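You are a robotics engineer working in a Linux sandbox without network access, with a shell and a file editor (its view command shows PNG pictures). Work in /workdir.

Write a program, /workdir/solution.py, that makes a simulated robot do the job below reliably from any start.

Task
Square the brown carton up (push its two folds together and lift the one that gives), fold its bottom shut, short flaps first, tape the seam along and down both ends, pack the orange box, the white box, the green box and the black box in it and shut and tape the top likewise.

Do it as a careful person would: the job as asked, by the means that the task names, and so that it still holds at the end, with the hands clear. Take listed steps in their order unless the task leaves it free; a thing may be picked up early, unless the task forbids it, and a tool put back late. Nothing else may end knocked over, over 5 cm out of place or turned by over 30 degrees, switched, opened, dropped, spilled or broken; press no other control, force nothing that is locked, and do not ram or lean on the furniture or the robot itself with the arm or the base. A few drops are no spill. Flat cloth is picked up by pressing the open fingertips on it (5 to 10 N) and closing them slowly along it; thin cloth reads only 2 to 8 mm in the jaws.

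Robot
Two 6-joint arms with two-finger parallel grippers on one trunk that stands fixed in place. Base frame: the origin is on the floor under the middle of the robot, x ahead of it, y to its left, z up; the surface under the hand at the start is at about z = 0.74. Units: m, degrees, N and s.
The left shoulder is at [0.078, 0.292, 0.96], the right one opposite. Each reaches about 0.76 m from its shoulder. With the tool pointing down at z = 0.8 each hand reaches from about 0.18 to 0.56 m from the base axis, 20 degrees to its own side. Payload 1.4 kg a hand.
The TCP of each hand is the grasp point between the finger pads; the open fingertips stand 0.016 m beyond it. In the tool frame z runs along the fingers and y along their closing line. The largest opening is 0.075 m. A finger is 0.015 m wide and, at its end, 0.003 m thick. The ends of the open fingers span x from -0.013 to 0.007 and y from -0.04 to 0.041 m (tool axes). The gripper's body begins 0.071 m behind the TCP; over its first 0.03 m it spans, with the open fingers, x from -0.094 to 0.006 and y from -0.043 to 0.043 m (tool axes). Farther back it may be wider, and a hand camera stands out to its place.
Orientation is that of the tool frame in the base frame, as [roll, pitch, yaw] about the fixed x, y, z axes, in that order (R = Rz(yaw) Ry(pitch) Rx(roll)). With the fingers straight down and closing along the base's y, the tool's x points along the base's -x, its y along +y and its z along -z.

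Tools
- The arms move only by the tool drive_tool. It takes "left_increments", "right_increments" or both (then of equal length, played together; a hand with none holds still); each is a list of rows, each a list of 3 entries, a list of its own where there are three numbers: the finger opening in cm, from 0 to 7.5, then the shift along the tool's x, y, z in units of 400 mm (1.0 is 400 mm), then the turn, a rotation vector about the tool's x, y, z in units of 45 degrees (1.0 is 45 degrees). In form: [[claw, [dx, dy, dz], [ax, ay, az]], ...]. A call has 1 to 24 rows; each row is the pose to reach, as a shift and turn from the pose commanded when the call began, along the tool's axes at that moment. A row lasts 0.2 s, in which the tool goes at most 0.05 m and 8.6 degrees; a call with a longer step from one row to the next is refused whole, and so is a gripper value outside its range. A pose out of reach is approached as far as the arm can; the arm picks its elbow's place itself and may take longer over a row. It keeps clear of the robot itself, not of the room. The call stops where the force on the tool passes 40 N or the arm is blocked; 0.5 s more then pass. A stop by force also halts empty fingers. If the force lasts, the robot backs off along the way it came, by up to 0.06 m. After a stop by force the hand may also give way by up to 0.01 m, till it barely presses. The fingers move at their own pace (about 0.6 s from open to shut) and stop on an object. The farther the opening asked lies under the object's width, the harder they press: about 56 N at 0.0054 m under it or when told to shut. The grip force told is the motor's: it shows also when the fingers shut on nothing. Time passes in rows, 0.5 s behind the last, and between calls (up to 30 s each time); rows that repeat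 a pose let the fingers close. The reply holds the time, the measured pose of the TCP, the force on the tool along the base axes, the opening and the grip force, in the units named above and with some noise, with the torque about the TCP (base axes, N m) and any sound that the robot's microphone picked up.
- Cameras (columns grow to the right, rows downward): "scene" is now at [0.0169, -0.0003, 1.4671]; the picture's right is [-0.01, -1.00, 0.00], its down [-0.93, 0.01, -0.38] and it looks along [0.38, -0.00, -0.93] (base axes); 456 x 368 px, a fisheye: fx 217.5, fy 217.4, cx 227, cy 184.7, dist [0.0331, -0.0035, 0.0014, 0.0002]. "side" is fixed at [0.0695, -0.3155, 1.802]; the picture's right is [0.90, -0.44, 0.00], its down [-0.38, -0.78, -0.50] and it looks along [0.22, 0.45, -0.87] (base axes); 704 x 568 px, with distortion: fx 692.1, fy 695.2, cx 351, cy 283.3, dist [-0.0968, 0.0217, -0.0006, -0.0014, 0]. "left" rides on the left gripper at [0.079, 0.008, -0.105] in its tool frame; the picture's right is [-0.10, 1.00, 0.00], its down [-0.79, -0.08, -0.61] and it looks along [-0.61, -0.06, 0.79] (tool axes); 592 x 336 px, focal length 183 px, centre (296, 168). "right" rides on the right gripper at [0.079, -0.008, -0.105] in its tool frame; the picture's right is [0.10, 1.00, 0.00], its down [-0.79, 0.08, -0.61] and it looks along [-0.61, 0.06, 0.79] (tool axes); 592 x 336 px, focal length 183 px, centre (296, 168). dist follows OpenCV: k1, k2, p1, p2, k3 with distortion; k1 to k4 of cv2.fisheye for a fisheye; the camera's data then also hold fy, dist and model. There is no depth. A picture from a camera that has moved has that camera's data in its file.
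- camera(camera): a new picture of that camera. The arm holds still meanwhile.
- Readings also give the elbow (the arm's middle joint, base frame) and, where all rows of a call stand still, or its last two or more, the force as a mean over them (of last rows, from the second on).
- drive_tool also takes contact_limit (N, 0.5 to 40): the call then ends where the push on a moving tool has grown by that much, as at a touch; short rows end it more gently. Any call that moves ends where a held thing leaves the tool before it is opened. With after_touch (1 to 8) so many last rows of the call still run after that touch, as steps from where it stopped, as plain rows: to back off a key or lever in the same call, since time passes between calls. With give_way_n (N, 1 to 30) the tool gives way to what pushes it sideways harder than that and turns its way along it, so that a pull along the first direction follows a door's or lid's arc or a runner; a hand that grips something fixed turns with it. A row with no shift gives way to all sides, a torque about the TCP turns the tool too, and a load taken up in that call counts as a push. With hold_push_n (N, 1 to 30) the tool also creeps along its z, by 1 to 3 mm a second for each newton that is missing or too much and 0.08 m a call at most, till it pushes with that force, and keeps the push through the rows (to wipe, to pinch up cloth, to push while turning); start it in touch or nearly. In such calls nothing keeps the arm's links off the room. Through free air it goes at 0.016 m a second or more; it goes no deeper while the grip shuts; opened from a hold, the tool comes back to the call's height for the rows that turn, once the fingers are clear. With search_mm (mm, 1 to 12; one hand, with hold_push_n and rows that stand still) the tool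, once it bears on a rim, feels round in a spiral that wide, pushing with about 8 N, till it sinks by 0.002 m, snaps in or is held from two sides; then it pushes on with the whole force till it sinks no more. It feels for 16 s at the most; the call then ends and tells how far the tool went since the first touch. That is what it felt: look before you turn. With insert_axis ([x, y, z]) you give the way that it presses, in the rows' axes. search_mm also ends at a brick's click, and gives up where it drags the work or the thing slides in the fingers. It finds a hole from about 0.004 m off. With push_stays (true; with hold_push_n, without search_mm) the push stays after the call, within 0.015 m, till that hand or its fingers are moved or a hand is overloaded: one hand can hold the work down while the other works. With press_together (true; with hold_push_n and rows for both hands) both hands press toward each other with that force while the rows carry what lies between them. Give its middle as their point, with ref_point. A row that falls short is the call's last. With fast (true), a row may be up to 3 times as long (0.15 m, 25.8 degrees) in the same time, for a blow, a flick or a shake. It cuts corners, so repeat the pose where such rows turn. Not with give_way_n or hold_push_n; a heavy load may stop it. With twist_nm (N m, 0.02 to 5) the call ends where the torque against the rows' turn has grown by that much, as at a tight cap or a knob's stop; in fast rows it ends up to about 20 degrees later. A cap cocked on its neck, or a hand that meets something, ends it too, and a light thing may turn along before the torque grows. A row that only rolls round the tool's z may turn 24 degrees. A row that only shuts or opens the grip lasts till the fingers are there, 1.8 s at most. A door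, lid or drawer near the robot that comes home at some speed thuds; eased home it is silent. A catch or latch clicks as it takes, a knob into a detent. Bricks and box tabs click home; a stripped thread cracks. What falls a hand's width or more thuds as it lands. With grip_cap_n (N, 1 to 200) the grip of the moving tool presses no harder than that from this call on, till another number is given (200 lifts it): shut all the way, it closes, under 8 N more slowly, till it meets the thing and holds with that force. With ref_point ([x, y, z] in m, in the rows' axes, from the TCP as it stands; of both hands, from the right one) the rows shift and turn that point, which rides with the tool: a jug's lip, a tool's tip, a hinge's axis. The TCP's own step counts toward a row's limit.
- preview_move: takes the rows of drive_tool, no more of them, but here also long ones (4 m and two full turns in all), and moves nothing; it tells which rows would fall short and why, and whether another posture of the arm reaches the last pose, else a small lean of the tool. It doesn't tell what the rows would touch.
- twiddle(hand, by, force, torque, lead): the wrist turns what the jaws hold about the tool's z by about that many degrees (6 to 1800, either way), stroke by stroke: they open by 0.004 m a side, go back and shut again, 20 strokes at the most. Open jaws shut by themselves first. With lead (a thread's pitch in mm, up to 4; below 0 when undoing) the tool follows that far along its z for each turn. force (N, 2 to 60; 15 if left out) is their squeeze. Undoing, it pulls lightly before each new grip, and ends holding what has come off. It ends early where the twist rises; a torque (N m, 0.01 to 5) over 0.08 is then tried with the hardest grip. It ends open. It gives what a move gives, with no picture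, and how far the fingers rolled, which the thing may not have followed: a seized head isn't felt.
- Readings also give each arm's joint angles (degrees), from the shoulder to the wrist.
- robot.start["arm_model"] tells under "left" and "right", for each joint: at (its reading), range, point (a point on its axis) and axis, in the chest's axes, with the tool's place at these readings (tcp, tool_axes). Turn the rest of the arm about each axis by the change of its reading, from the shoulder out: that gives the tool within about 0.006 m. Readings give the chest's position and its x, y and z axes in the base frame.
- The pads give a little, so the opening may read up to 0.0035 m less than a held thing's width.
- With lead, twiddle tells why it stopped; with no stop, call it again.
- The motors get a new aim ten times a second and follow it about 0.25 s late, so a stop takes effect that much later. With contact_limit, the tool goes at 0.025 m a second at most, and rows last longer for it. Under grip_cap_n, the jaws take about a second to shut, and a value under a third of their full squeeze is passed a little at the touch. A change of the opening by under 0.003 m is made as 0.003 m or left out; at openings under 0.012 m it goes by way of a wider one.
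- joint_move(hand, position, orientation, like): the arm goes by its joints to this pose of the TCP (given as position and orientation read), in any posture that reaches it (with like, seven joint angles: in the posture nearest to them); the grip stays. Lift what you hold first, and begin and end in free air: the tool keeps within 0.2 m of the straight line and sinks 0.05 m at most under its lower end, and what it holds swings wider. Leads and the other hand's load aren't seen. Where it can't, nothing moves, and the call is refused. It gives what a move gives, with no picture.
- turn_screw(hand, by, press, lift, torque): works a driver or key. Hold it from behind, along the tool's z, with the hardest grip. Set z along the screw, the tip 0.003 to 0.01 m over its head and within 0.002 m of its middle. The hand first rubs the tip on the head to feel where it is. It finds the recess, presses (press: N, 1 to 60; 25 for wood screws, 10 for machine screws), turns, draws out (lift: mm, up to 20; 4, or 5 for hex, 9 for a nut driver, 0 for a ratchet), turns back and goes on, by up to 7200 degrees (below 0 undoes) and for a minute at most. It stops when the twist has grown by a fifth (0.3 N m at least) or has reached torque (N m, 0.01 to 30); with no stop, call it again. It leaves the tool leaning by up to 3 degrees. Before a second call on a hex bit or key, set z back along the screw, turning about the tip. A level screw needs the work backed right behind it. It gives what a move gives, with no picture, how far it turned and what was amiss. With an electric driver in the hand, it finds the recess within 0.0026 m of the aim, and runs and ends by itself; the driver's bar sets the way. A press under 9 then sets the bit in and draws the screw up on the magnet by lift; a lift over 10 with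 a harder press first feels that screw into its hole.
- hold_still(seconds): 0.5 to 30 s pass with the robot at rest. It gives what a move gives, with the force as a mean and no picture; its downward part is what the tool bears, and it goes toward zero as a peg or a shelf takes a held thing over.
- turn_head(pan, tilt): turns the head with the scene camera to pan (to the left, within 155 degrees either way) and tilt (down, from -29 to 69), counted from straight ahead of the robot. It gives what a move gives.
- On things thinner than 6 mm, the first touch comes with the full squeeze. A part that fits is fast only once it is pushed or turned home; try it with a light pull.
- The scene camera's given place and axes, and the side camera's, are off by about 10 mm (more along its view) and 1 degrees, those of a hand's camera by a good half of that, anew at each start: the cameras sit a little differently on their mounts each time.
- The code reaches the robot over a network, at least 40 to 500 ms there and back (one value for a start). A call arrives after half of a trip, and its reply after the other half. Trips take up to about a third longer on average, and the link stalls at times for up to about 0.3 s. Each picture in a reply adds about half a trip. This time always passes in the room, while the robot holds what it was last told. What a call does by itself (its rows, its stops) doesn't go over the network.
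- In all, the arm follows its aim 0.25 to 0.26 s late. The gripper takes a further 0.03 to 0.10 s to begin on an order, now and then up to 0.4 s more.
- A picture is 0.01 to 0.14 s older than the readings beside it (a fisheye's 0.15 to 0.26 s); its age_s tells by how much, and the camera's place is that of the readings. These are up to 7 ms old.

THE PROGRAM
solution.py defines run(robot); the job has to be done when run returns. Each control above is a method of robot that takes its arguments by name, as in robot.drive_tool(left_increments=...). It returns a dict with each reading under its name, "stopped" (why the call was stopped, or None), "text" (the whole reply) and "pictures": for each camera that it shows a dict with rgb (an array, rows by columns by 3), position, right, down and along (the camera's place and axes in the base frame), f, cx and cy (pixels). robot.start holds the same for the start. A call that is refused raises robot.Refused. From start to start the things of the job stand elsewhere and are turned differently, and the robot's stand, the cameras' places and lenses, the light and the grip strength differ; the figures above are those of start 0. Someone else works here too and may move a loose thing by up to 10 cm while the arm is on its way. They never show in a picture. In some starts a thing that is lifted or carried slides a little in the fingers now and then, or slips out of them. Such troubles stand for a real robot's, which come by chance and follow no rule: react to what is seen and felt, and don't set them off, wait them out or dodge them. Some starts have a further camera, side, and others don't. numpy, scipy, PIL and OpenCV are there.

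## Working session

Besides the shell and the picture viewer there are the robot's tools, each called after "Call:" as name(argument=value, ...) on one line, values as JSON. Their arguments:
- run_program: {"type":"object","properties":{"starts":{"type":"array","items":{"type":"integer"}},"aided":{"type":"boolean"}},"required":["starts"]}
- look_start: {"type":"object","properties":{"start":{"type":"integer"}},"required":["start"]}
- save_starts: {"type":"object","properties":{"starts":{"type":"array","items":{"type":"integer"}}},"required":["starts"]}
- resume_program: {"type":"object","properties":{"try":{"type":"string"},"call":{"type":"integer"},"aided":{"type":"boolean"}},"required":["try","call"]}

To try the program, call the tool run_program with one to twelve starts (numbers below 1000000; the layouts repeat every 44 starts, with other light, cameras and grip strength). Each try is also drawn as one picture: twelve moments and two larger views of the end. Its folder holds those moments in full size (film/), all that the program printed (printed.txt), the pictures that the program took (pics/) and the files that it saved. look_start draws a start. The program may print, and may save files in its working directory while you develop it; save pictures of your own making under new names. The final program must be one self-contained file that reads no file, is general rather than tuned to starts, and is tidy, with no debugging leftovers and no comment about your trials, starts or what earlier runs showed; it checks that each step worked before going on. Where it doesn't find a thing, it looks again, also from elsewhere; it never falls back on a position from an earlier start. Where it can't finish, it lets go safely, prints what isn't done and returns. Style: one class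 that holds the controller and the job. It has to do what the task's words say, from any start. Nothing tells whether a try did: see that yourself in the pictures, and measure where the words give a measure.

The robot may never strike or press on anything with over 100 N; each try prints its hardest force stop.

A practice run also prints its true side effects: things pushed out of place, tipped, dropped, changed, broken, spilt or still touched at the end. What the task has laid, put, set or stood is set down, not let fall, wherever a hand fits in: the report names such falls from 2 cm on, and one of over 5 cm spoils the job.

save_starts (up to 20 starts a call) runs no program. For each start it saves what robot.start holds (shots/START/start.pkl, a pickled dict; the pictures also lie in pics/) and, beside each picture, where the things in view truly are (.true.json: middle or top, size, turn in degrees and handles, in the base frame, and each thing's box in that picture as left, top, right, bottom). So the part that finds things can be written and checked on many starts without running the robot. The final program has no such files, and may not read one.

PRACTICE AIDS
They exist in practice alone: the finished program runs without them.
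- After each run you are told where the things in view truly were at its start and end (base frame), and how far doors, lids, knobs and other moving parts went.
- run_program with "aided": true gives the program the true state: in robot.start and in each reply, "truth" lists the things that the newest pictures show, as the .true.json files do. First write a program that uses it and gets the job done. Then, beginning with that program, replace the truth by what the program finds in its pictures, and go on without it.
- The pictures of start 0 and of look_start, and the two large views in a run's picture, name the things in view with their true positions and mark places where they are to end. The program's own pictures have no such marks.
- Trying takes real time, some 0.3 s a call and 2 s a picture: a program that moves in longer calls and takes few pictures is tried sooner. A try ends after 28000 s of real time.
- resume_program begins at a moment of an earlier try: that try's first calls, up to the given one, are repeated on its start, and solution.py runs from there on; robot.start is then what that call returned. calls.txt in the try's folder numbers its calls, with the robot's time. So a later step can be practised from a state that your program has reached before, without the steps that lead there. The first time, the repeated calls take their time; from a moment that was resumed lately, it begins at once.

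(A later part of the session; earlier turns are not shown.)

```bash
cd /workdir; wc -l src/*.py dev/*; cat src/a_geo.py
```

```text
  366 src/a_geo.py
  223 src/b_core.py
   81 src/c_calib.py
  189 src/d_makeup.py
  141 src/e_tape.py
  135 src/f_boxes.py
    3 src/z_end.py
  115 dev/base.py
   27 dev/cam.py
   23 dev/col.py
   27 dev/dry.py
   27 dev/fith.py
   25 dev/fith2.py
   14 dev/fitk.py
   46 dev/kin.py
    2 dev/last.sh
   22 dev/lay.py
   29 dev/lib0.py
   18 dev/lib1.py
    4 dev/lib2.py
   23 dev/mk.sh
   18 dev/mk2.sh
   11 dev/mock.py
   18 dev/mont.py
   41 dev/off.py
   16 dev/tr.py
   63 dev/wrap.py
 1707 total
"""Makes up a flat carton, tapes its bottom, packs four boxes and shuts and tapes its top.

Lengths are in metres and angles in degrees. A pose is a pair (position, rotation matrix) in the
base frame. A solid is the array of corners of a convex body.
"""
import functools
import itertools

import cv2
import numpy as np
from scipy.ndimage import gaussian_filter1d
from scipy.spatial.transform import Rotation

LEFT, RIGHT = HANDS = ('left', 'right')
SIDE = {LEFT: 1, RIGHT: -1}
X, Y, Z = np.eye(3)
DOWN = np.diag([-1.0, 1.0, -1.0])
TABLE = 0.74

# The arms: joint ranges, link lengths, and how far each joint yields (degrees per N m).
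RANGES = np.array([[-148, 173], [-88, 118], [2, 175], [-88, 88], [2, 178], [-118, 118]], float)
SHOULDER, UPPER_ARM, WRIST = 0.02, 0.264, 0.0741
FOREARM = np.array([-0.06, 0, 0.245])
TOOL = np.array([0.044, 0, 0.1663])
YIELD = np.array([0.17, 0.17, 0.17, 5.05, 5.05, 5.05])
FLEX = 0.00025
TIP = np.array([-0.002, 0, 0.016])
OPEN = 7.5

# The carton's inside, the half heights of its walls, its flaps and its card; the boxes.
LENGTH, WIDTH, FLAP, CARD = 0.19, 0.13, 0.065, 0.004
HALF_FLAT = (LENGTH + WIDTH) / 2
HINGES = (0.0465, 0.042, 0.0465, 0.042)
FLAT = np.array([0.223, 0.328, 0.01])
BOX = np.array([0.072, 0.048, 0.034])
BOXES = ('orange', 'white', 'green', 'black')

# The tape gun's frame has x from the handle to the nose and z up as it lies; it is drawn along toward -y.
ROLLER, ROLLER_RADIUS = np.array([0.1415, -0.0505, 0.003]), 0.012
ROLLER_WAY = (LENGTH / 2 + CARD + ROLLER_RADIUS, HINGES[0] + CARD / 2 + ROLLER_RADIUS)
GUN = np.array([0.307, 0.125, 0.058])
GUN_MIDDLE, GUN_WEIGHT = np.array([0.03, 0, 0]), 4.5

# For each colour: the range of log(r/g), of log(g/b) and of the brightest channel, and the mix of
# channels that sets it off best from the bench.
COLOURS = {
    'brown': ((0.06, 0.36), (0.13, 0.55), (45, 255), (1, 0, -1)),
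    'orange': ((0.38, 1.2), (0.25, 1.6), (80, 255), (1, 0, -1)),
    'green': ((-2.0, -0.25), (0.15, 1.0), (40, 255), (0, 1, -1)),
    'white': ((-0.1, 0.1), (-0.12, 0.12), (175, 255), (1, 0, 0)),
    'black': ((-0.2, 0.15), (-0.25, 0.15), (0, 105), (0, 0, -1)),
    'red': ((0.6, 3.0), (-0.3, 0.25), (70, 255), (1, -0.5, -0.5)),
}


class Failure(RuntimeError):
    """A step of the job that could not be done."""


class Stopped(Failure):
    """A move that the robot ended early."""


def vec(*values):
    return np.array(values, float)


def unit(v):
    return v / np.linalg.norm(v)


def rot(axis, degrees):
    x, y, z = axis
    cross = np.array([[0, -z, y], [z, 0, -x], [-y, x, 0]])
    angle = np.radians(degrees)
    return np.eye(3) + np.sin(angle) * cross + (1 - np.cos(angle)) * cross @ cross


def turned(rotation_vector):
    return Rotation.from_rotvec(rotation_vector, degrees=True).as_matrix()


def turn_between(start, end):
    """The rotation vector from one orientation to another, in the axes of the first."""
    return Rotation.from_matrix(start.T @ end).as_rotvec(degrees=True)


def bearing(v):
    return np.degrees(np.arctan2(v[1], v[0]))


def wrap(angle, period):
    return (angle + period / 2) % period - period / 2


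def facing(hand, lean=0, tilt=0, yaw=0, roll=0):
    """Fingers down, rolled, leant with the tips inward, tilted with the tips ahead, then yawed."""
    side = SIDE[hand]
    return rot(Z, yaw) @ rot(Y, -tilt) @ rot(X, -side * lean) @ rot(Z, side * roll) @ DOWN


def tip_at(point, axes):
    """The pose that has the fingertips at a point."""
    return point - axes @ TIP, axes


def tip_on(point, axes):
    """The same for shut fingers, but with their lowest corner at the point's height."""
    return tip_at(point + (0.0075 * abs(axes[2, 0]) + 0.003 * abs(axes[2, 1])) * Z, axes)


def arm_base(hand):
    return vec(0.06, 0.3 * SIDE[hand], 0.96)


def links(hand, q):
    """The shoulder, elbow, two wrist points and TCP at some joint angles, and the tool's axes."""
    side = SIDE[hand]
    steps = ((rot(Z, -side * q[0]), SHOULDER * X), (rot(Y, q[1]), UPPER_ARM * Z), (rot(Y, q[2]), FOREARM),
             (rot(Y, q[3]), WRIST * Z), (rot(X, side * (90 - q[4])) @ rot(Z, -side * q[5]), TOOL))
    points, axes = [arm_base(hand)], np.eye(3)
    for joint, link in steps:
        axes = axes @ joint
        points.append(points[-1] + axes @ link)
    return points[1:], axes


def forward(hand, q):
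    points, axes = links(hand, q)
    return points[-1], axes


def inverse(hand, position, axes):
    """The joint angles for a pose, and the reach (in mm) that the arm has left there."""
    side = SIDE[hand]
    wrist = position - axes @ TOOL - arm_base(hand)
    heading = bearing(wrist)
    local = rot(Z, -heading) @ axes
    pitch = (np.arctan2(local[0, 2], local[2, 2]) + 0.4 * np.pi) % (2 * np.pi) - 0.4 * np.pi
    out = np.hypot(*wrist[:2]) - SHOULDER - WRIST * np.sin(pitch)
    up = wrist[2] - WRIST * np.cos(pitch)
    forearm, span = np.linalg.norm(FOREARM), np.hypot(out, up)
    bend = np.arccos(np.clip((span ** 2 - UPPER_ARM ** 2 - forearm ** 2) / (2 * UPPER_ARM * forearm), -1, 1))
    shoulder = np.arctan2(out, up) - np.arctan2(forearm * np.sin(bend), UPPER_ARM + forearm * np.cos(bend))
    elbow = bend + np.arctan2(-FOREARM[0], FOREARM[2])
    q = np.degrees([0, shoulder, elbow, pitch - shoulder - elbow,
                    np.pi / 2 + side * np.arcsin(np.clip(local[1, 2], -1, 1)),
                    -side * np.arctan2(local[1, 0], local[1, 1])])
    q[0] = -side * heading
    return q, (UPPER_ARM + forearm - span) * 1000


def arm_with_errors(hand, q, errors):
    """The tool's pose on an arm whose joints' zeros (six errors), place (three) and plumb (two) are off."""
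    position, axes = forward(hand, q + errors[:6])
    plumb = rot(X, errors[9]) @ rot(Y, errors[10])
    return arm_base(hand) + plumb @ (position - arm_base(hand)) + errors[6:9], plumb @ axes


def block(low, high):
    return np.array(list(itertools.product(*zip(low, high))), float)


def placed(solid, position, axes):
    return solid @ axes.T + position


def hand_solids(opening):
    """Fingers, body, wrist and camera in the tool frame, at an opening in metres."""
    finger = vec((0.006, 0, 0.016), (-0.009, 0, 0.016), (0.006, 0.003, 0.016), (-0.009, 0.003, 0.016),
                 (0.006, 0, -0.065), (0.006, 0.024, -0.055), (-0.094, 0, -0.047), (-0.094, 0, -0.065),
                 (-0.094, 0.012, -0.055), (-0.05, 0.036, -0.06), (-0.02, 0.036, -0.06)) + opening / 2 * Y
    return [finger, finger * (1, -1, 1), block((-0.094, -0.05, -0.09), (0.006, 0.05, -0.064)),
            block((-0.078, -0.034, -0.2), (-0.01, 0.034, -0.09)), block((0.06, -0.025, -0.127), (0.098, 0.025, -0.089))]


@functools.lru_cache
def hand_points(opening):
    """Points all over the hand, in the tool frame."""
    return np.array([a + (b - a) * share for solid in hand_solids(opening)
                     for a, b in itertools.combinations(solid, 2) for share in np.linspace(0, 1, 7)])


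def clearance(pose, opening, obstacles):
    """How near a hand comes to the table or to obstacles, each a cuboid's (x, y, yaw, underside) and size."""
    points = placed(hand_points(opening), *pose[:2])
    gaps = [np.abs((points - (x, y, base + size[2] / 2)) @ rot(Z, yaw)) - size / 2 for (x, y, yaw, base), size in obstacles]
    return min([points[:, 2].min() - TABLE] + [gap.max(1).min() for gap in gaps])


def carton_solids(centre, axes, fold=90, upper=(0, 0, 0, 0), lower=(0, 0, 0, 0)):
    """The carton's four walls, each followed by its flaps toward +z and -z, folded in by the given angles.

    In the carton's frame x runs along the long walls and z along the tube. The walls face -y, +x, +y and -x.
    """
    across = rot(Z, fold) @ X
    corner = -(LENGTH * X + WIDTH * across) / 2
    solids = []
    for i, along in enumerate((X, across, -X, -across)):
        span, out = (LENGTH, WIDTH)[i % 2], np.cross(along, Z)
        wall = block((-CARD / 2, 0, -HINGES[i]), (span + CARD / 2, CARD, HINGES[i]))
        flap = block((CARD / 2, -CARD / 2, 0), (span - CARD / 2, CARD / 2, FLAP + i % 2 * CARD / 2))
        solids.append(placed(wall, corner, np.c_[along, out, Z]))
        for end, angle in ((1, upper[i]), (-1, lower[i])):
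            flap_axes = rot(along, -end * angle) @ np.c_[along, out, end * Z]
            solids.append(placed(flap, corner + out * CARD / 2 + end * HINGES[i] * Z, flap_axes))
        corner = corner + span * along
    return [placed(solid, centre, axes) for solid in solids]


def lying(x, y, yaw, fold=2):
    """The solids of the carton on its side, with its bottom toward the robot; flat unless a fold is given."""
    centre = vec(x, y, TABLE + CARD + WIDTH / 2 * np.sin(np.radians(fold)))
    return carton_solids(centre, rot(Z, yaw) @ np.c_[-Y, Z, -X], fold)


def on_flaps(x, y, yaw, fold=90, upper=(0, 0, 0, 0)):
    """The solids of the carton standing on its open flaps."""
    return carton_solids(vec(x, y, TABLE + HINGES[0] + FLAP), rot(Z, yaw), fold, upper)


def upright(x, y, yaw, fold=90, upper=(0, 0, 0, 0)):
    """The solids of the carton standing on its shut bottom."""
    return carton_solids(vec(x, y, TABLE + HINGES[0] + CARD / 4), rot(Z, yaw), fold, upper, (90, 90, 90, 90))


def box_solids(x, y, yaw, base):
    return [placed(block(-BOX / 2, BOX / 2), vec(x, y, base + BOX[2] / 2), rot(Z, yaw))]


def project(view, points):
    """Where points of the base frame lie in a picture."""
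    local = (points - view['position']) @ view['axes']
    if view.get('model') == 'fisheye':
        radius = np.hypot(local[..., 0], local[..., 1]) + 1e-9
        angle = np.arctan2(radius, local[..., 2])
        scale = angle * np.polyval([*view['dist'][::-1], 1], angle ** 2) / radius
    else:
        scale = 1 / np.maximum(local[..., 2], 0.004)
    return local[..., :2] * scale[..., None] * (view['f'], view.get('fy', view['f'])) + (view['cx'], view['cy'])


def sample(image, pixels):
    pixels = pixels.astype(np.float32)
    return cv2.remap(image, pixels[..., 0], pixels[..., 1], cv2.INTER_LINEAR)


def is_colour(rgb, colour):
    logs = np.log(rgb + 3.0)
    values = (logs[..., 0] - logs[..., 1], logs[..., 1] - logs[..., 2], rgb.max(-1))
    return np.all([(low <= value) & (value <= high) for value, (low, high) in zip(values, COLOURS[colour])], axis=0)


def shadow(view, solids):
    """The mask of the pixels that solids cover."""
    mask = np.zeros(view['rgb'].shape[:2], np.uint8)
    for solid in solids:
        if ((solid - view['position']) @ view['axes'][:, 2]).max() > 0.01:
            hull = cv2.convexHull(np.rint(project(view, solid) * 16).astype(np.int32))
            cv2.fillConvexPoly(mask, hull, 255, shift=4)
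    return mask


def outline(view, solids, spacing=4):
    """Points on the unhidden silhouette of solids, as weights on their corners, and the outward normals."""
    corners = np.concatenate(solids)
    weights, tangents, first = [], [], 0
    for solid in solids:
        pixels = project(view, solid).astype(np.float32)
        hull = cv2.convexHull(pixels, returnPoints=False).ravel()
        for i, j in zip(hull, np.roll(hull, -1)):
            count = int(min(np.linalg.norm(pixels[j] - pixels[i]) / spacing, 40))
            for share in (np.arange(count) + 1) / (count + 1):
                weights.append(np.zeros(len(corners)))
                weights[-1][[first + i, first + j]] = 1 - share, share
                tangents.append(solid[j] - solid[i])
        first += len(solid)
    weights, tangents = np.reshape(weights, (-1, len(corners))), np.reshape(tangents, (-1, 3))
    pixels = project(view, weights @ corners)
    normals = (project(view, weights @ corners + 0.01 * tangents) - pixels)[:, ::-1] * (1, -1)
    normals /= np.linalg.norm(normals, axis=1, keepdims=True)
    if not len(pixels):
        return weights, normals
    probes = pixels[:, None] + normals[:, None] * vec(-3, 2, 4)[:, None]
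    keep = (sample(shadow(view, solids), probes)[:, 1:] < 128).all(1) & sample(view['clear'], probes).all(1)
    return weights[keep], normals[keep]


def find_edges(view, pixels, normals, colour, reach):
    """How far along each normal a region of some colour ends; NaN where it doesn't within reach."""
    steps = np.arange(-reach - 4, reach + 4.1, 0.5)
    probes = pixels[:, None] + normals[:, None] * steps[:, None]
    strips = sample(view['rgb'], probes)
    fall = -gaussian_filter1d(strips @ COLOURS[colour][3], 1.6, axis=1, order=1)
    inside = is_colour(strips, colour)
    clear = sample(view['clear'], probes) > 0
    ends = (np.roll(inside, 4, 1) | np.roll(inside, 7, 1)) & ~np.roll(inside, -7, 1) & np.roll(clear, -4, 1)
    peaks = (fall >= np.roll(fall, 1, 1)) & (fall >= np.roll(fall, -1, 1)) & (fall > 2.5) & (np.abs(steps) <= reach)
    score = fall * (ends & peaks) / (1 + (steps / reach) ** 2)
    rows, best = np.arange(len(pixels)), score.argmax(1)
    before, at, after = (fall[rows, best + k] for k in (-1, 0, 1))
    offsets = steps[best] + 0.25 * (after - before) / np.maximum(2 * at - before - after, 1e-6)
    return np.where(score[rows, best] > 0, offsets, np.nan)


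def fit_outline(build, start, spread, colour, reaches, extra=lambda x: ()):
    """Fits the parameters of build(x) -> (solids, views) so that the silhouettes lie on the pictures' edges.

    Spread is how far each parameter may be off its start; extra(x) gives further, weighted residuals.
    Returns the parameters and, for each view, its number of silhouette points and of those on an edge.
    """
    start, spread = np.asarray(start, float), np.asarray(spread, float)
    change = np.zeros(len(start))
    for reach in reaches:
        solids, views = build(start + change * spread)
        marks, counts = [], []
        for view in views:
            weights, normals = outline(view, solids)
            pixels = project(view, weights @ np.concatenate(solids))
            offsets = find_edges(view, pixels, normals, colour, reach) if len(pixels) else np.zeros(0)
            found = ~np.isnan(offsets)
            marks.append((weights[found], normals[found], (pixels + normals * offsets[:, None])[found]))
            counts.append((len(offsets), np.sum(np.abs(offsets[found]) < 1.2)))

        def misses(change):
            x = start + change * spread
            solids, views = build(x)
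            corners = np.concatenate(solids)
            return np.concatenate([np.sum((project(view, weights @ corners) - edges) * normals, axis=1)
                                   for view, (weights, normals, edges) in zip(views, marks)] + [extra(x)])

        miss = misses(change)
        slopes = np.array([(misses(change + 0.01 * e) - miss) / 0.01 for e in np.eye(len(start))]).T
        step, edge_count = np.zeros(len(start)), sum(len(mark[0]) for mark in marks)
        for tolerance in np.geomspace(reach, max(0.5, reach / 8), 5):
            trust = 0.5 / (1 + ((miss + slopes @ step) / tolerance) ** 2)
            trust[edge_count:] = 1
            step = -np.linalg.solve(slopes.T * trust @ slopes + np.eye(len(start)), slopes.T * trust @ miss + change)
        change += step
    return start + change * spread, np.array(counts)


def level_grid(x, y, height, half, cell):
    steps = np.arange(-half, half + 1) * cell
    return np.dstack([*np.meshgrid(x + steps, y + steps, indexing='ij'), np.full((len(steps),) * 2, height)])


def search(view, shape, colour, guess, reach, yaws, cell=0.003):
    """The (x, y, yaw) near a guess at which the solids shape(x, y, yaw) best cover a colour, and a score."""
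    corners = np.concatenate(shape(*guess[:2], 0))
    half, play = int(np.linalg.norm(np.ptp(corners, axis=0)) / 2 / cell) + 8, int(reach / cell)
    places = level_grid(*guess[:2], corners[:, 2].mean(), half + play, cell)
    pixels = project(view, places)
    votes = np.where(is_colour(sample(view['rgb'], pixels), colour), 1, -1) * (sample(view['clear'], pixels) > 0)
    found = []
    for yaw in yaws:
        inside = sample(shadow(view, shape(*guess[:2], yaw)), pixels[play:-play, play:-play]) // 128
        rim = cv2.dilate(inside, np.ones((7, 7))) - cv2.dilate(inside, np.ones((3, 3)))
        pattern = (inside - 0.7 * rim) / max(inside.sum(), 1)
        scores = cv2.matchTemplate(votes.astype(np.float32), pattern.astype(np.float32), cv2.TM_CCORR)
        row, column = np.unravel_index(scores.argmax(), scores.shape)
        found.append((scores.max(), *places[row + half, column + half, :2], yaw))
    score, *pose = max(found)
    return vec(*pose), score
```

```bash
cd /workdir; cat src/b_core.py src/c_calib.py
```

```text
class CartonPacker:
    """The controller and the job."""

    PARKED = vec(-65, -10, 105, 70, 90, 0)
    REST_POSTURE = vec(0, 20, 100, 60, 90, 0)
    FINGER_ENDS = vec((0.004, -0.04, 0.015), (0.004, 0.04, 0.015))

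    def __init__(self, robot):
        self.robot = robot
        self.reading = robot.start
        self.arm_errors = {hand: np.zeros(11) for hand in HANDS}
        self.mount_errors = {camera: np.zeros(6) for camera in (*HANDS, 'scene')}
        self.command = {hand: self.read_pose(hand) for hand in HANDS}
        self.aim = dict(self.command)
        self.claw = {hand: OPEN for hand in HANDS}
        self.burden = {hand: None for hand in HANDS}

    # ---- Readings and motion. Poses are true ones: the arms' errors are taken out on the way. ----

    def read_pose(self, hand):
        return (np.array(self.reading[hand + '_position'], float),
                Rotation.from_euler('xyz', self.reading[hand + '_orientation'], degrees=True).as_matrix())

    def read_joints(self, hand):
        return inverse(hand, *self.read_pose(hand))[0]

    def true_pose(self, hand, q):
        return arm_with_errors(hand, q, self.arm_errors[hand])

    def pose(self, hand):
        return self.true_pose(hand, self.read_joints(hand))

    def tip(self, hand):
        position, axes = self.pose(hand)
        return position + axes @ TIP

    def force(self, hand):
        return np.array(self.reading.get(hand + '_mean force', self.reading[hand + '_contact_force']), float)

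    def opening(self, hand):
        return self.reading[hand + '_grip_width']

    def joints_for(self, hand, pose):
        """The joint readings at a pose, and the margin to the end of the arm's reach (negative beyond it)."""
        errors = self.arm_errors[hand]
        plumb = rot(X, errors[9]) @ rot(Y, errors[10])
        q, reach = inverse(hand, (pose[0] - errors[6:9] - arm_base(hand)) @ plumb + arm_base(hand), plumb.T @ pose[1])
        q = q - errors[:6]
        return q, min(reach, *(q - RANGES[:, 0]), *(RANGES[:, 1] - q))

    def margin(self, hand, pose):
        return self.joints_for(hand, pose)[1]

    def reaching(self, hand, pose_for, axes, margin=6, most=48):
        """The pose_for(axes) whose axes are tilted away from the arm's base as little as its reach allows."""
        pivot = np.cross(unit((pose_for(axes)[0] - arm_base(hand)) * (1, 1, 0)), Z)
        poses = []
        for tilt in range(0, most + 1, 2):
            poses.append(pose_for(rot(pivot, tilt) @ axes))
            if self.margin(hand, poses[-1]) >= margin:
                break
        return max(poses, key=lambda pose: self.margin(hand, pose))

    def yielding(self, hand, q, force, point):
        """How far the joints yield while the tool exerts a force at one of its points."""
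        def place(q):
            return placed(point, *self.true_pose(hand, q))
        return YIELD * [(place(q + 0.01 * e) - place(q)) @ force / np.radians(0.01) for e in np.eye(6)]

    def pushing(self, hand, pose, force, point=TIP):
        """The aim that leaves the soft arm at a pose while it exerts a force."""
        q = self.joints_for(hand, (pose[0] + FLEX * force, pose[1]))[0]
        return self.true_pose(hand, q + self.yielding(hand, q, force, point))

    def poke(self, hand, point, axes, force=0 * Z, place=tip_at):
        """The aim for shut fingers that press with their tips at a point."""
        return (*self.reaching(hand, lambda axes: self.pushing(hand, place(point, axes), force), axes), 0)

    def joint_aim(self, hand, pose):
        """The joint angles to command for a pose, with the sag under what the hand carries made up for."""
        q = self.joints_for(hand, pose)[0]
        return q if self.burden[hand] is None else q + self.yielding(hand, q, *self.burden[hand])

    def move(self, left=(), right=(), step=0.04, hold=0, **options):
        """Leads the hands together through poses, each with an optional finger opening in cm as third entry.

        A row covers at most step metres; hold repeats the last row.
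        """
        ways = {hand: way if isinstance(way, list) else [way] for hand, way in zip(HANDS, (left, right)) if way}
        rows = {hand: [] for hand in ways}
        for i in range(max(map(len, ways.values()))):
            goals = {hand: way[min(i, len(way) - 1)] for hand, way in ways.items()}
            turns = {hand: turn_between(self.aim[hand][1], goals[hand][1]) for hand in ways}
            count = int(max(max(np.linalg.norm(goals[hand][0] - self.aim[hand][0]) / step,
                                np.linalg.norm(turns[hand]) / 7.5) for hand in ways) - 1e-3) + 1
            for hand, (position, axes, *claw) in goals.items():
                start, start_axes = self.aim[hand]
                self.claw[hand] = claw[0] if claw else self.claw[hand]
                for share in np.arange(1, count + 1) / count:
                    pose = start + (position - start) * share, start_axes @ turned(turns[hand] * share)
                    rows[hand].append((self.joint_aim(hand, pose), self.claw[hand]))
                self.aim[hand] = position, axes
        self.play({hand: rows[hand] + rows[hand][-1:] * hold for hand in rows}, **options)

    def follow(self, stages, **options):
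        """Moves through stages, each of which holds a pose for every hand that takes part."""
        self.move(**{hand: [stage[hand] for stage in stages] for hand in stages[0]}, **options)

    def swing(self, left=None, right=None, hold=0):
        """Takes the hands through free air to poses, with the joints turning evenly and no dip on the way."""
        rows = {}
        for hand, goal in zip(HANDS, (left, right)):
            if goal:
                start, end = inverse(hand, *self.command[hand])[0], self.joint_aim(hand, goal)
                floor = min(self.underside(hand, start), self.underside(hand, end))
                self.aim[hand], self.claw[hand] = goal[:2], goal[2] if len(goal) > 2 else self.claw[hand]
                rows[hand] = []
                for share in [*(0.5 - 0.5 * np.cos(np.linspace(0, np.pi, 8)[1:]))] + [1] * hold:
                    q = start + (end - start) * share
                    while self.underside(hand, q) < floor - 0.003:
                        q[1] -= 0.5
                    rows[hand].append((q, self.claw[hand]))
        self.play(rows)

    def underside(self, hand, q):
        return placed(np.concatenate(hand_solids(0.075)), *self.true_pose(hand, q))[:, 2].min()

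    def play(self, rows, **options):
        """Drives rows of (joint readings, finger opening), with rows put in between where a step is too long."""
        here = {hand: inverse(hand, *self.command[hand])[0] for hand in rows}
        poses = {hand: [] for hand in rows}
        for row in zip(*rows.values()):
            goals = {hand: np.clip(q, RANGES[:, 0] + 1, RANGES[:, 1] - 1) for hand, (q, _) in zip(rows, row)}
            for count in itertools.count(1):
                parts = {hand: [forward(hand, q) for q in np.linspace(here[hand], goals[hand], count + 1)]
                         for hand in rows}
                if all(np.linalg.norm(b[0] - a[0]) < 0.048 and np.linalg.norm(turn_between(a[1], b[1])) < 8.4
                       for part in parts.values() for a, b in zip(part, part[1:])):
                    break
            for hand, (_, claw) in zip(rows, row):
                poses[hand] += [(*pose, claw) for pose in parts[hand][1:]]
            here = goals
        for first in range(0, max(map(len, poses.values())), 24):
            increments = {}
            for hand in rows:
                origin, axes = self.command[hand]
                increments[hand + '_increments'] = [
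                    [float(claw), list((position - origin) @ axes / 0.4), list(turn_between(axes, goal) / 45)]
                    for position, goal, claw in poses[hand][first:first + 24]]
                self.command[hand] = poses[hand][first:first + 24][-1][:2]
            self.reading = self.robot.drive_tool(**increments, **options)
            trouble = self.reading['stopped'] or next((key for key in self.reading if 'out of reach' in key), None)
            if trouble:
                self.command.update({hand: self.read_pose(hand) for hand in rows})
                self.aim.update({hand: self.pose(hand) for hand in rows})
                raise Stopped(trouble)

    def settle(self, left=None, right=None, tolerance=0.0012, tries=3):
        """Brings the hands to poses in free air, making up for what the joints' friction leaves short."""
        goals = {hand: goal for hand, goal in zip(HANDS, (left, right)) if goal}
        self.move(hold=1, **goals)
        for _ in range(tries):
            rows = {}
            for hand, goal in goals.items():
                if np.linalg.norm(self.pose(hand)[0] - goal[0]) > tolerance:
                    short = self.joints_for(hand, goal)[0] - self.read_joints(hand)
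                    rows[hand] = [(inverse(hand, *self.command[hand])[0] + 0.8 * short, self.claw[hand])] * 2
            if rows:
                self.play(rows)

    def shifted(self, hand, offset, *claw):
        return (self.aim[hand][0] + offset, self.aim[hand][1], *claw)

    def lower(self, hand, depth, force=4, step=0.003):
        """Lowers a hand step by step until something bears it; tells if that happened within a depth."""
        self.move(hold=2, **{hand: self.shifted(hand, -step * Z)})
        free = self.force(hand)[2]
        for _ in range(round(depth / step) - 1):
            self.move(hold=2, **{hand: self.shifted(hand, -step * Z)})
            if self.force(hand)[2] > free + force:
                return True
        return False

    def grip(self, hand, claw, rows=4, **options):
        self.move(**{hand: self.shifted(hand, 0 * Z, claw)}, hold=rows - 1, **options)

    def wait(self, seconds):
        self.reading = self.robot.hold_still(seconds=seconds)

    def park(self, *hands):
        """Swings hands out to the sides, where they hide nothing from the head."""
        self.swing(**{hand: self.true_pose(hand, self.PARKED) for hand in hands})

    # ---- Pictures ----

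    def robot_solids(self, camera):
        """The parts of the robot that can hide something from a camera."""
        solids = [block((0.1, y, 0.86), (0.16, y + 0.1, 0.9)) for y in np.arange(-0.4, 0.35, 0.1)]
        for hand in HANDS:
            parts = [placed(solid, *self.pose(hand)) for solid in hand_solids(self.opening(hand))]
            joints = [block(point - 0.038, point + 0.038) for point in links(hand, self.read_joints(hand))[0][:4]]
            solids += parts[:3] if hand == camera else parts + [np.r_[a, b] for a, b in zip(joints, joints[1:])]
        return solids

    def corrected(self, view, arm_errors, mount_errors):
        """A view with its camera moved from where it was reported to where the errors put it."""
        position, axes = view['reported']
        if view['camera'] in HANDS:
            read, read_axes = forward(view['camera'], view['joints'])
            true, true_axes = arm_with_errors(view['camera'], view['joints'], arm_errors)
            position, axes = true + true_axes @ read_axes.T @ (position - read), true_axes @ read_axes.T @ axes
        return dict(view, position=position + axes @ mount_errors[:3], axes=axes @ turned(mount_errors[3:]))

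    def look(self, camera):
        """A new picture, with its camera's true pose and the mask of what the robot doesn't hide."""
        view = dict(self.robot.camera(camera=camera)['pictures'][camera], camera=camera)
        axes = Rotation.from_matrix(np.c_[view['right'], view['down'], view['along']]).as_matrix()
        view.update(rgb=view['rgb'].astype(np.float32), reported=(np.array(view['position'], float), axes),
                    joints=self.read_joints(camera) if camera in HANDS else None)
        view = self.corrected(view, self.arm_errors.get(camera), self.mount_errors[camera])
        view['clear'] = 255 - cv2.dilate(shadow(view, self.robot_solids(camera)), np.ones((9, 9), np.uint8))
        return view

    # ---- Calibration on the flat carton ----

    def find_flat(self, view):
        """The flat carton's (x, y, yaw) in a picture from the head, or None."""
        guess, score = search(view, lying, 'brown', (0.38, 0.03), 0.26, range(-48, 49, 3))
        if score < 0.45:
            return None
        return fit_outline(lambda x: (lying(*x), [view]), guess, (0.02, 0.02, 5), 'brown', (6, 3, 2))[0]

    def survey(self, hand, centre):
        """Pictures of a spot from one hand, in postures that differ in every joint."""
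        views = []
        heading = bearing(centre - arm_base(hand))
        for lean, tilt, roll in ((30, 25, 40), (30, 25, -45), (10, 36, -60), (0, 14, 0), (-12, 25, -20),
                                 (0, 30, 70), (15, 38, 20)):
            axes = facing(hand, lean, tilt, heading, roll)
            position = centre + 0.02 * axes[:, 0]
            pose = position + axes[:, 2] * (0.94 - position[2]) / axes[2, 2], axes
            near_trunk = any(corner[0] < 0.12 and abs(corner[1]) < 0.12
                             for solid in hand_solids(0.075) for corner in placed(solid, *pose))
            if self.joints_for(hand, pose)[1] > 2 and not near_trunk:
                self.swing(hold=3, **{hand: pose})
                views.append(self.look(hand))
        self.park(hand)
        return views

    def fingertips(self, view, mount_errors):
        """Where the ends of the open fingers should be in a picture from their hand."""
        ends = placed(self.FINGER_ENDS, *forward(view['camera'], view['joints']))
        return project(self.corrected(view, np.zeros(11), mount_errors), ends)

    def find_fingertips(self, views):
        """Where one hand's pictures show the ends of its open fingers, which are dark in all of them."""
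        brightest = np.max([view['rgb'].max(-1) for view in views], axis=0)
        found = []
        for column, row in self.fingertips(views[0], np.zeros(6)):
            columns, rows = np.meshgrid(np.arange(-22, 22, 0.25) + column, np.arange(-20, 30, 0.25) + row)
            patch = sample(brightest, np.dstack([columns, rows]))
            dark = patch < (np.percentile(patch, 3) + np.percentile(patch, 65)) / 2
            labels = cv2.connectedComponents(dark.astype(np.uint8))[1]
            finger = labels == np.bincount(labels[dark]).argmax()
            end = np.argsort(rows[finger], kind='stable')[:200]
            found.append((columns[finger][end].mean(), rows[finger][end].mean()))
        return np.array(found)

    def fit_errors(self, views, flat):
        """Finds the errors of both arms and all cameras from pictures of the flat carton; tells if they fit."""
        own = {hand: [view for view in views if view['camera'] == hand] for hand in HANDS}
        tips = {hand: self.find_fingertips(own[hand]) for hand in HANDS}

        def unpack(x):
            arms, mounts = {}, {'scene': x[3:9]}
            for hand, part in zip(HANDS, np.split(x[9:], 2)):
                # An arm's errors are known to cancel, more or less, at the tool in its resting posture.
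                arms[hand], mounts[hand] = part[:11].copy(), part[11:]
                arms[hand][6:9] += (forward(hand, self.REST_POSTURE)[0] + part[6:9]
                                    - arm_with_errors(hand, self.REST_POSTURE, part)[0])
            return arms, mounts

        def build(x):
            arms, mounts = unpack(x)
            return lying(*x[:3]), [self.corrected(v, arms.get(v['camera']), mounts[v['camera']]) for v in views]

        def tip_misses(x):
            return np.ravel([self.fingertips(own[hand][0], unpack(x)[1][hand]) - tips[hand] for hand in HANDS]) / 0.6

        camera_spread = (0.004, 0.004, 0.008, 0.6, 0.6, 0.6)
        arm_spread = (0.6, 0.6, 0.6, 5, 1.5, 1.5, 0.005, 0.005, 0.005, 1, 1, *camera_spread)
        spread = (0.02, 0.02, 2, *np.multiply(camera_spread, 2), *arm_spread, *arm_spread)
        x, counts = fit_outline(build, np.r_[flat, np.zeros(40)], spread, 'brown', (30, 16, 8, 4, 2.5, 2), tip_misses)
        self.arm_errors, self.mount_errors = unpack(x)
        return x, counts

    def calibrate(self):
        self.robot.turn_head(pan=0, tilt=65)
        self.park(*HANDS)
        first = self.look('scene')
        flat = self.find_flat(first)
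        views = [view for hand in HANDS for view in self.survey(hand, vec(*flat[:2], TABLE))]
        return self.fit_errors([first, self.look('scene')] + views, flat)
```

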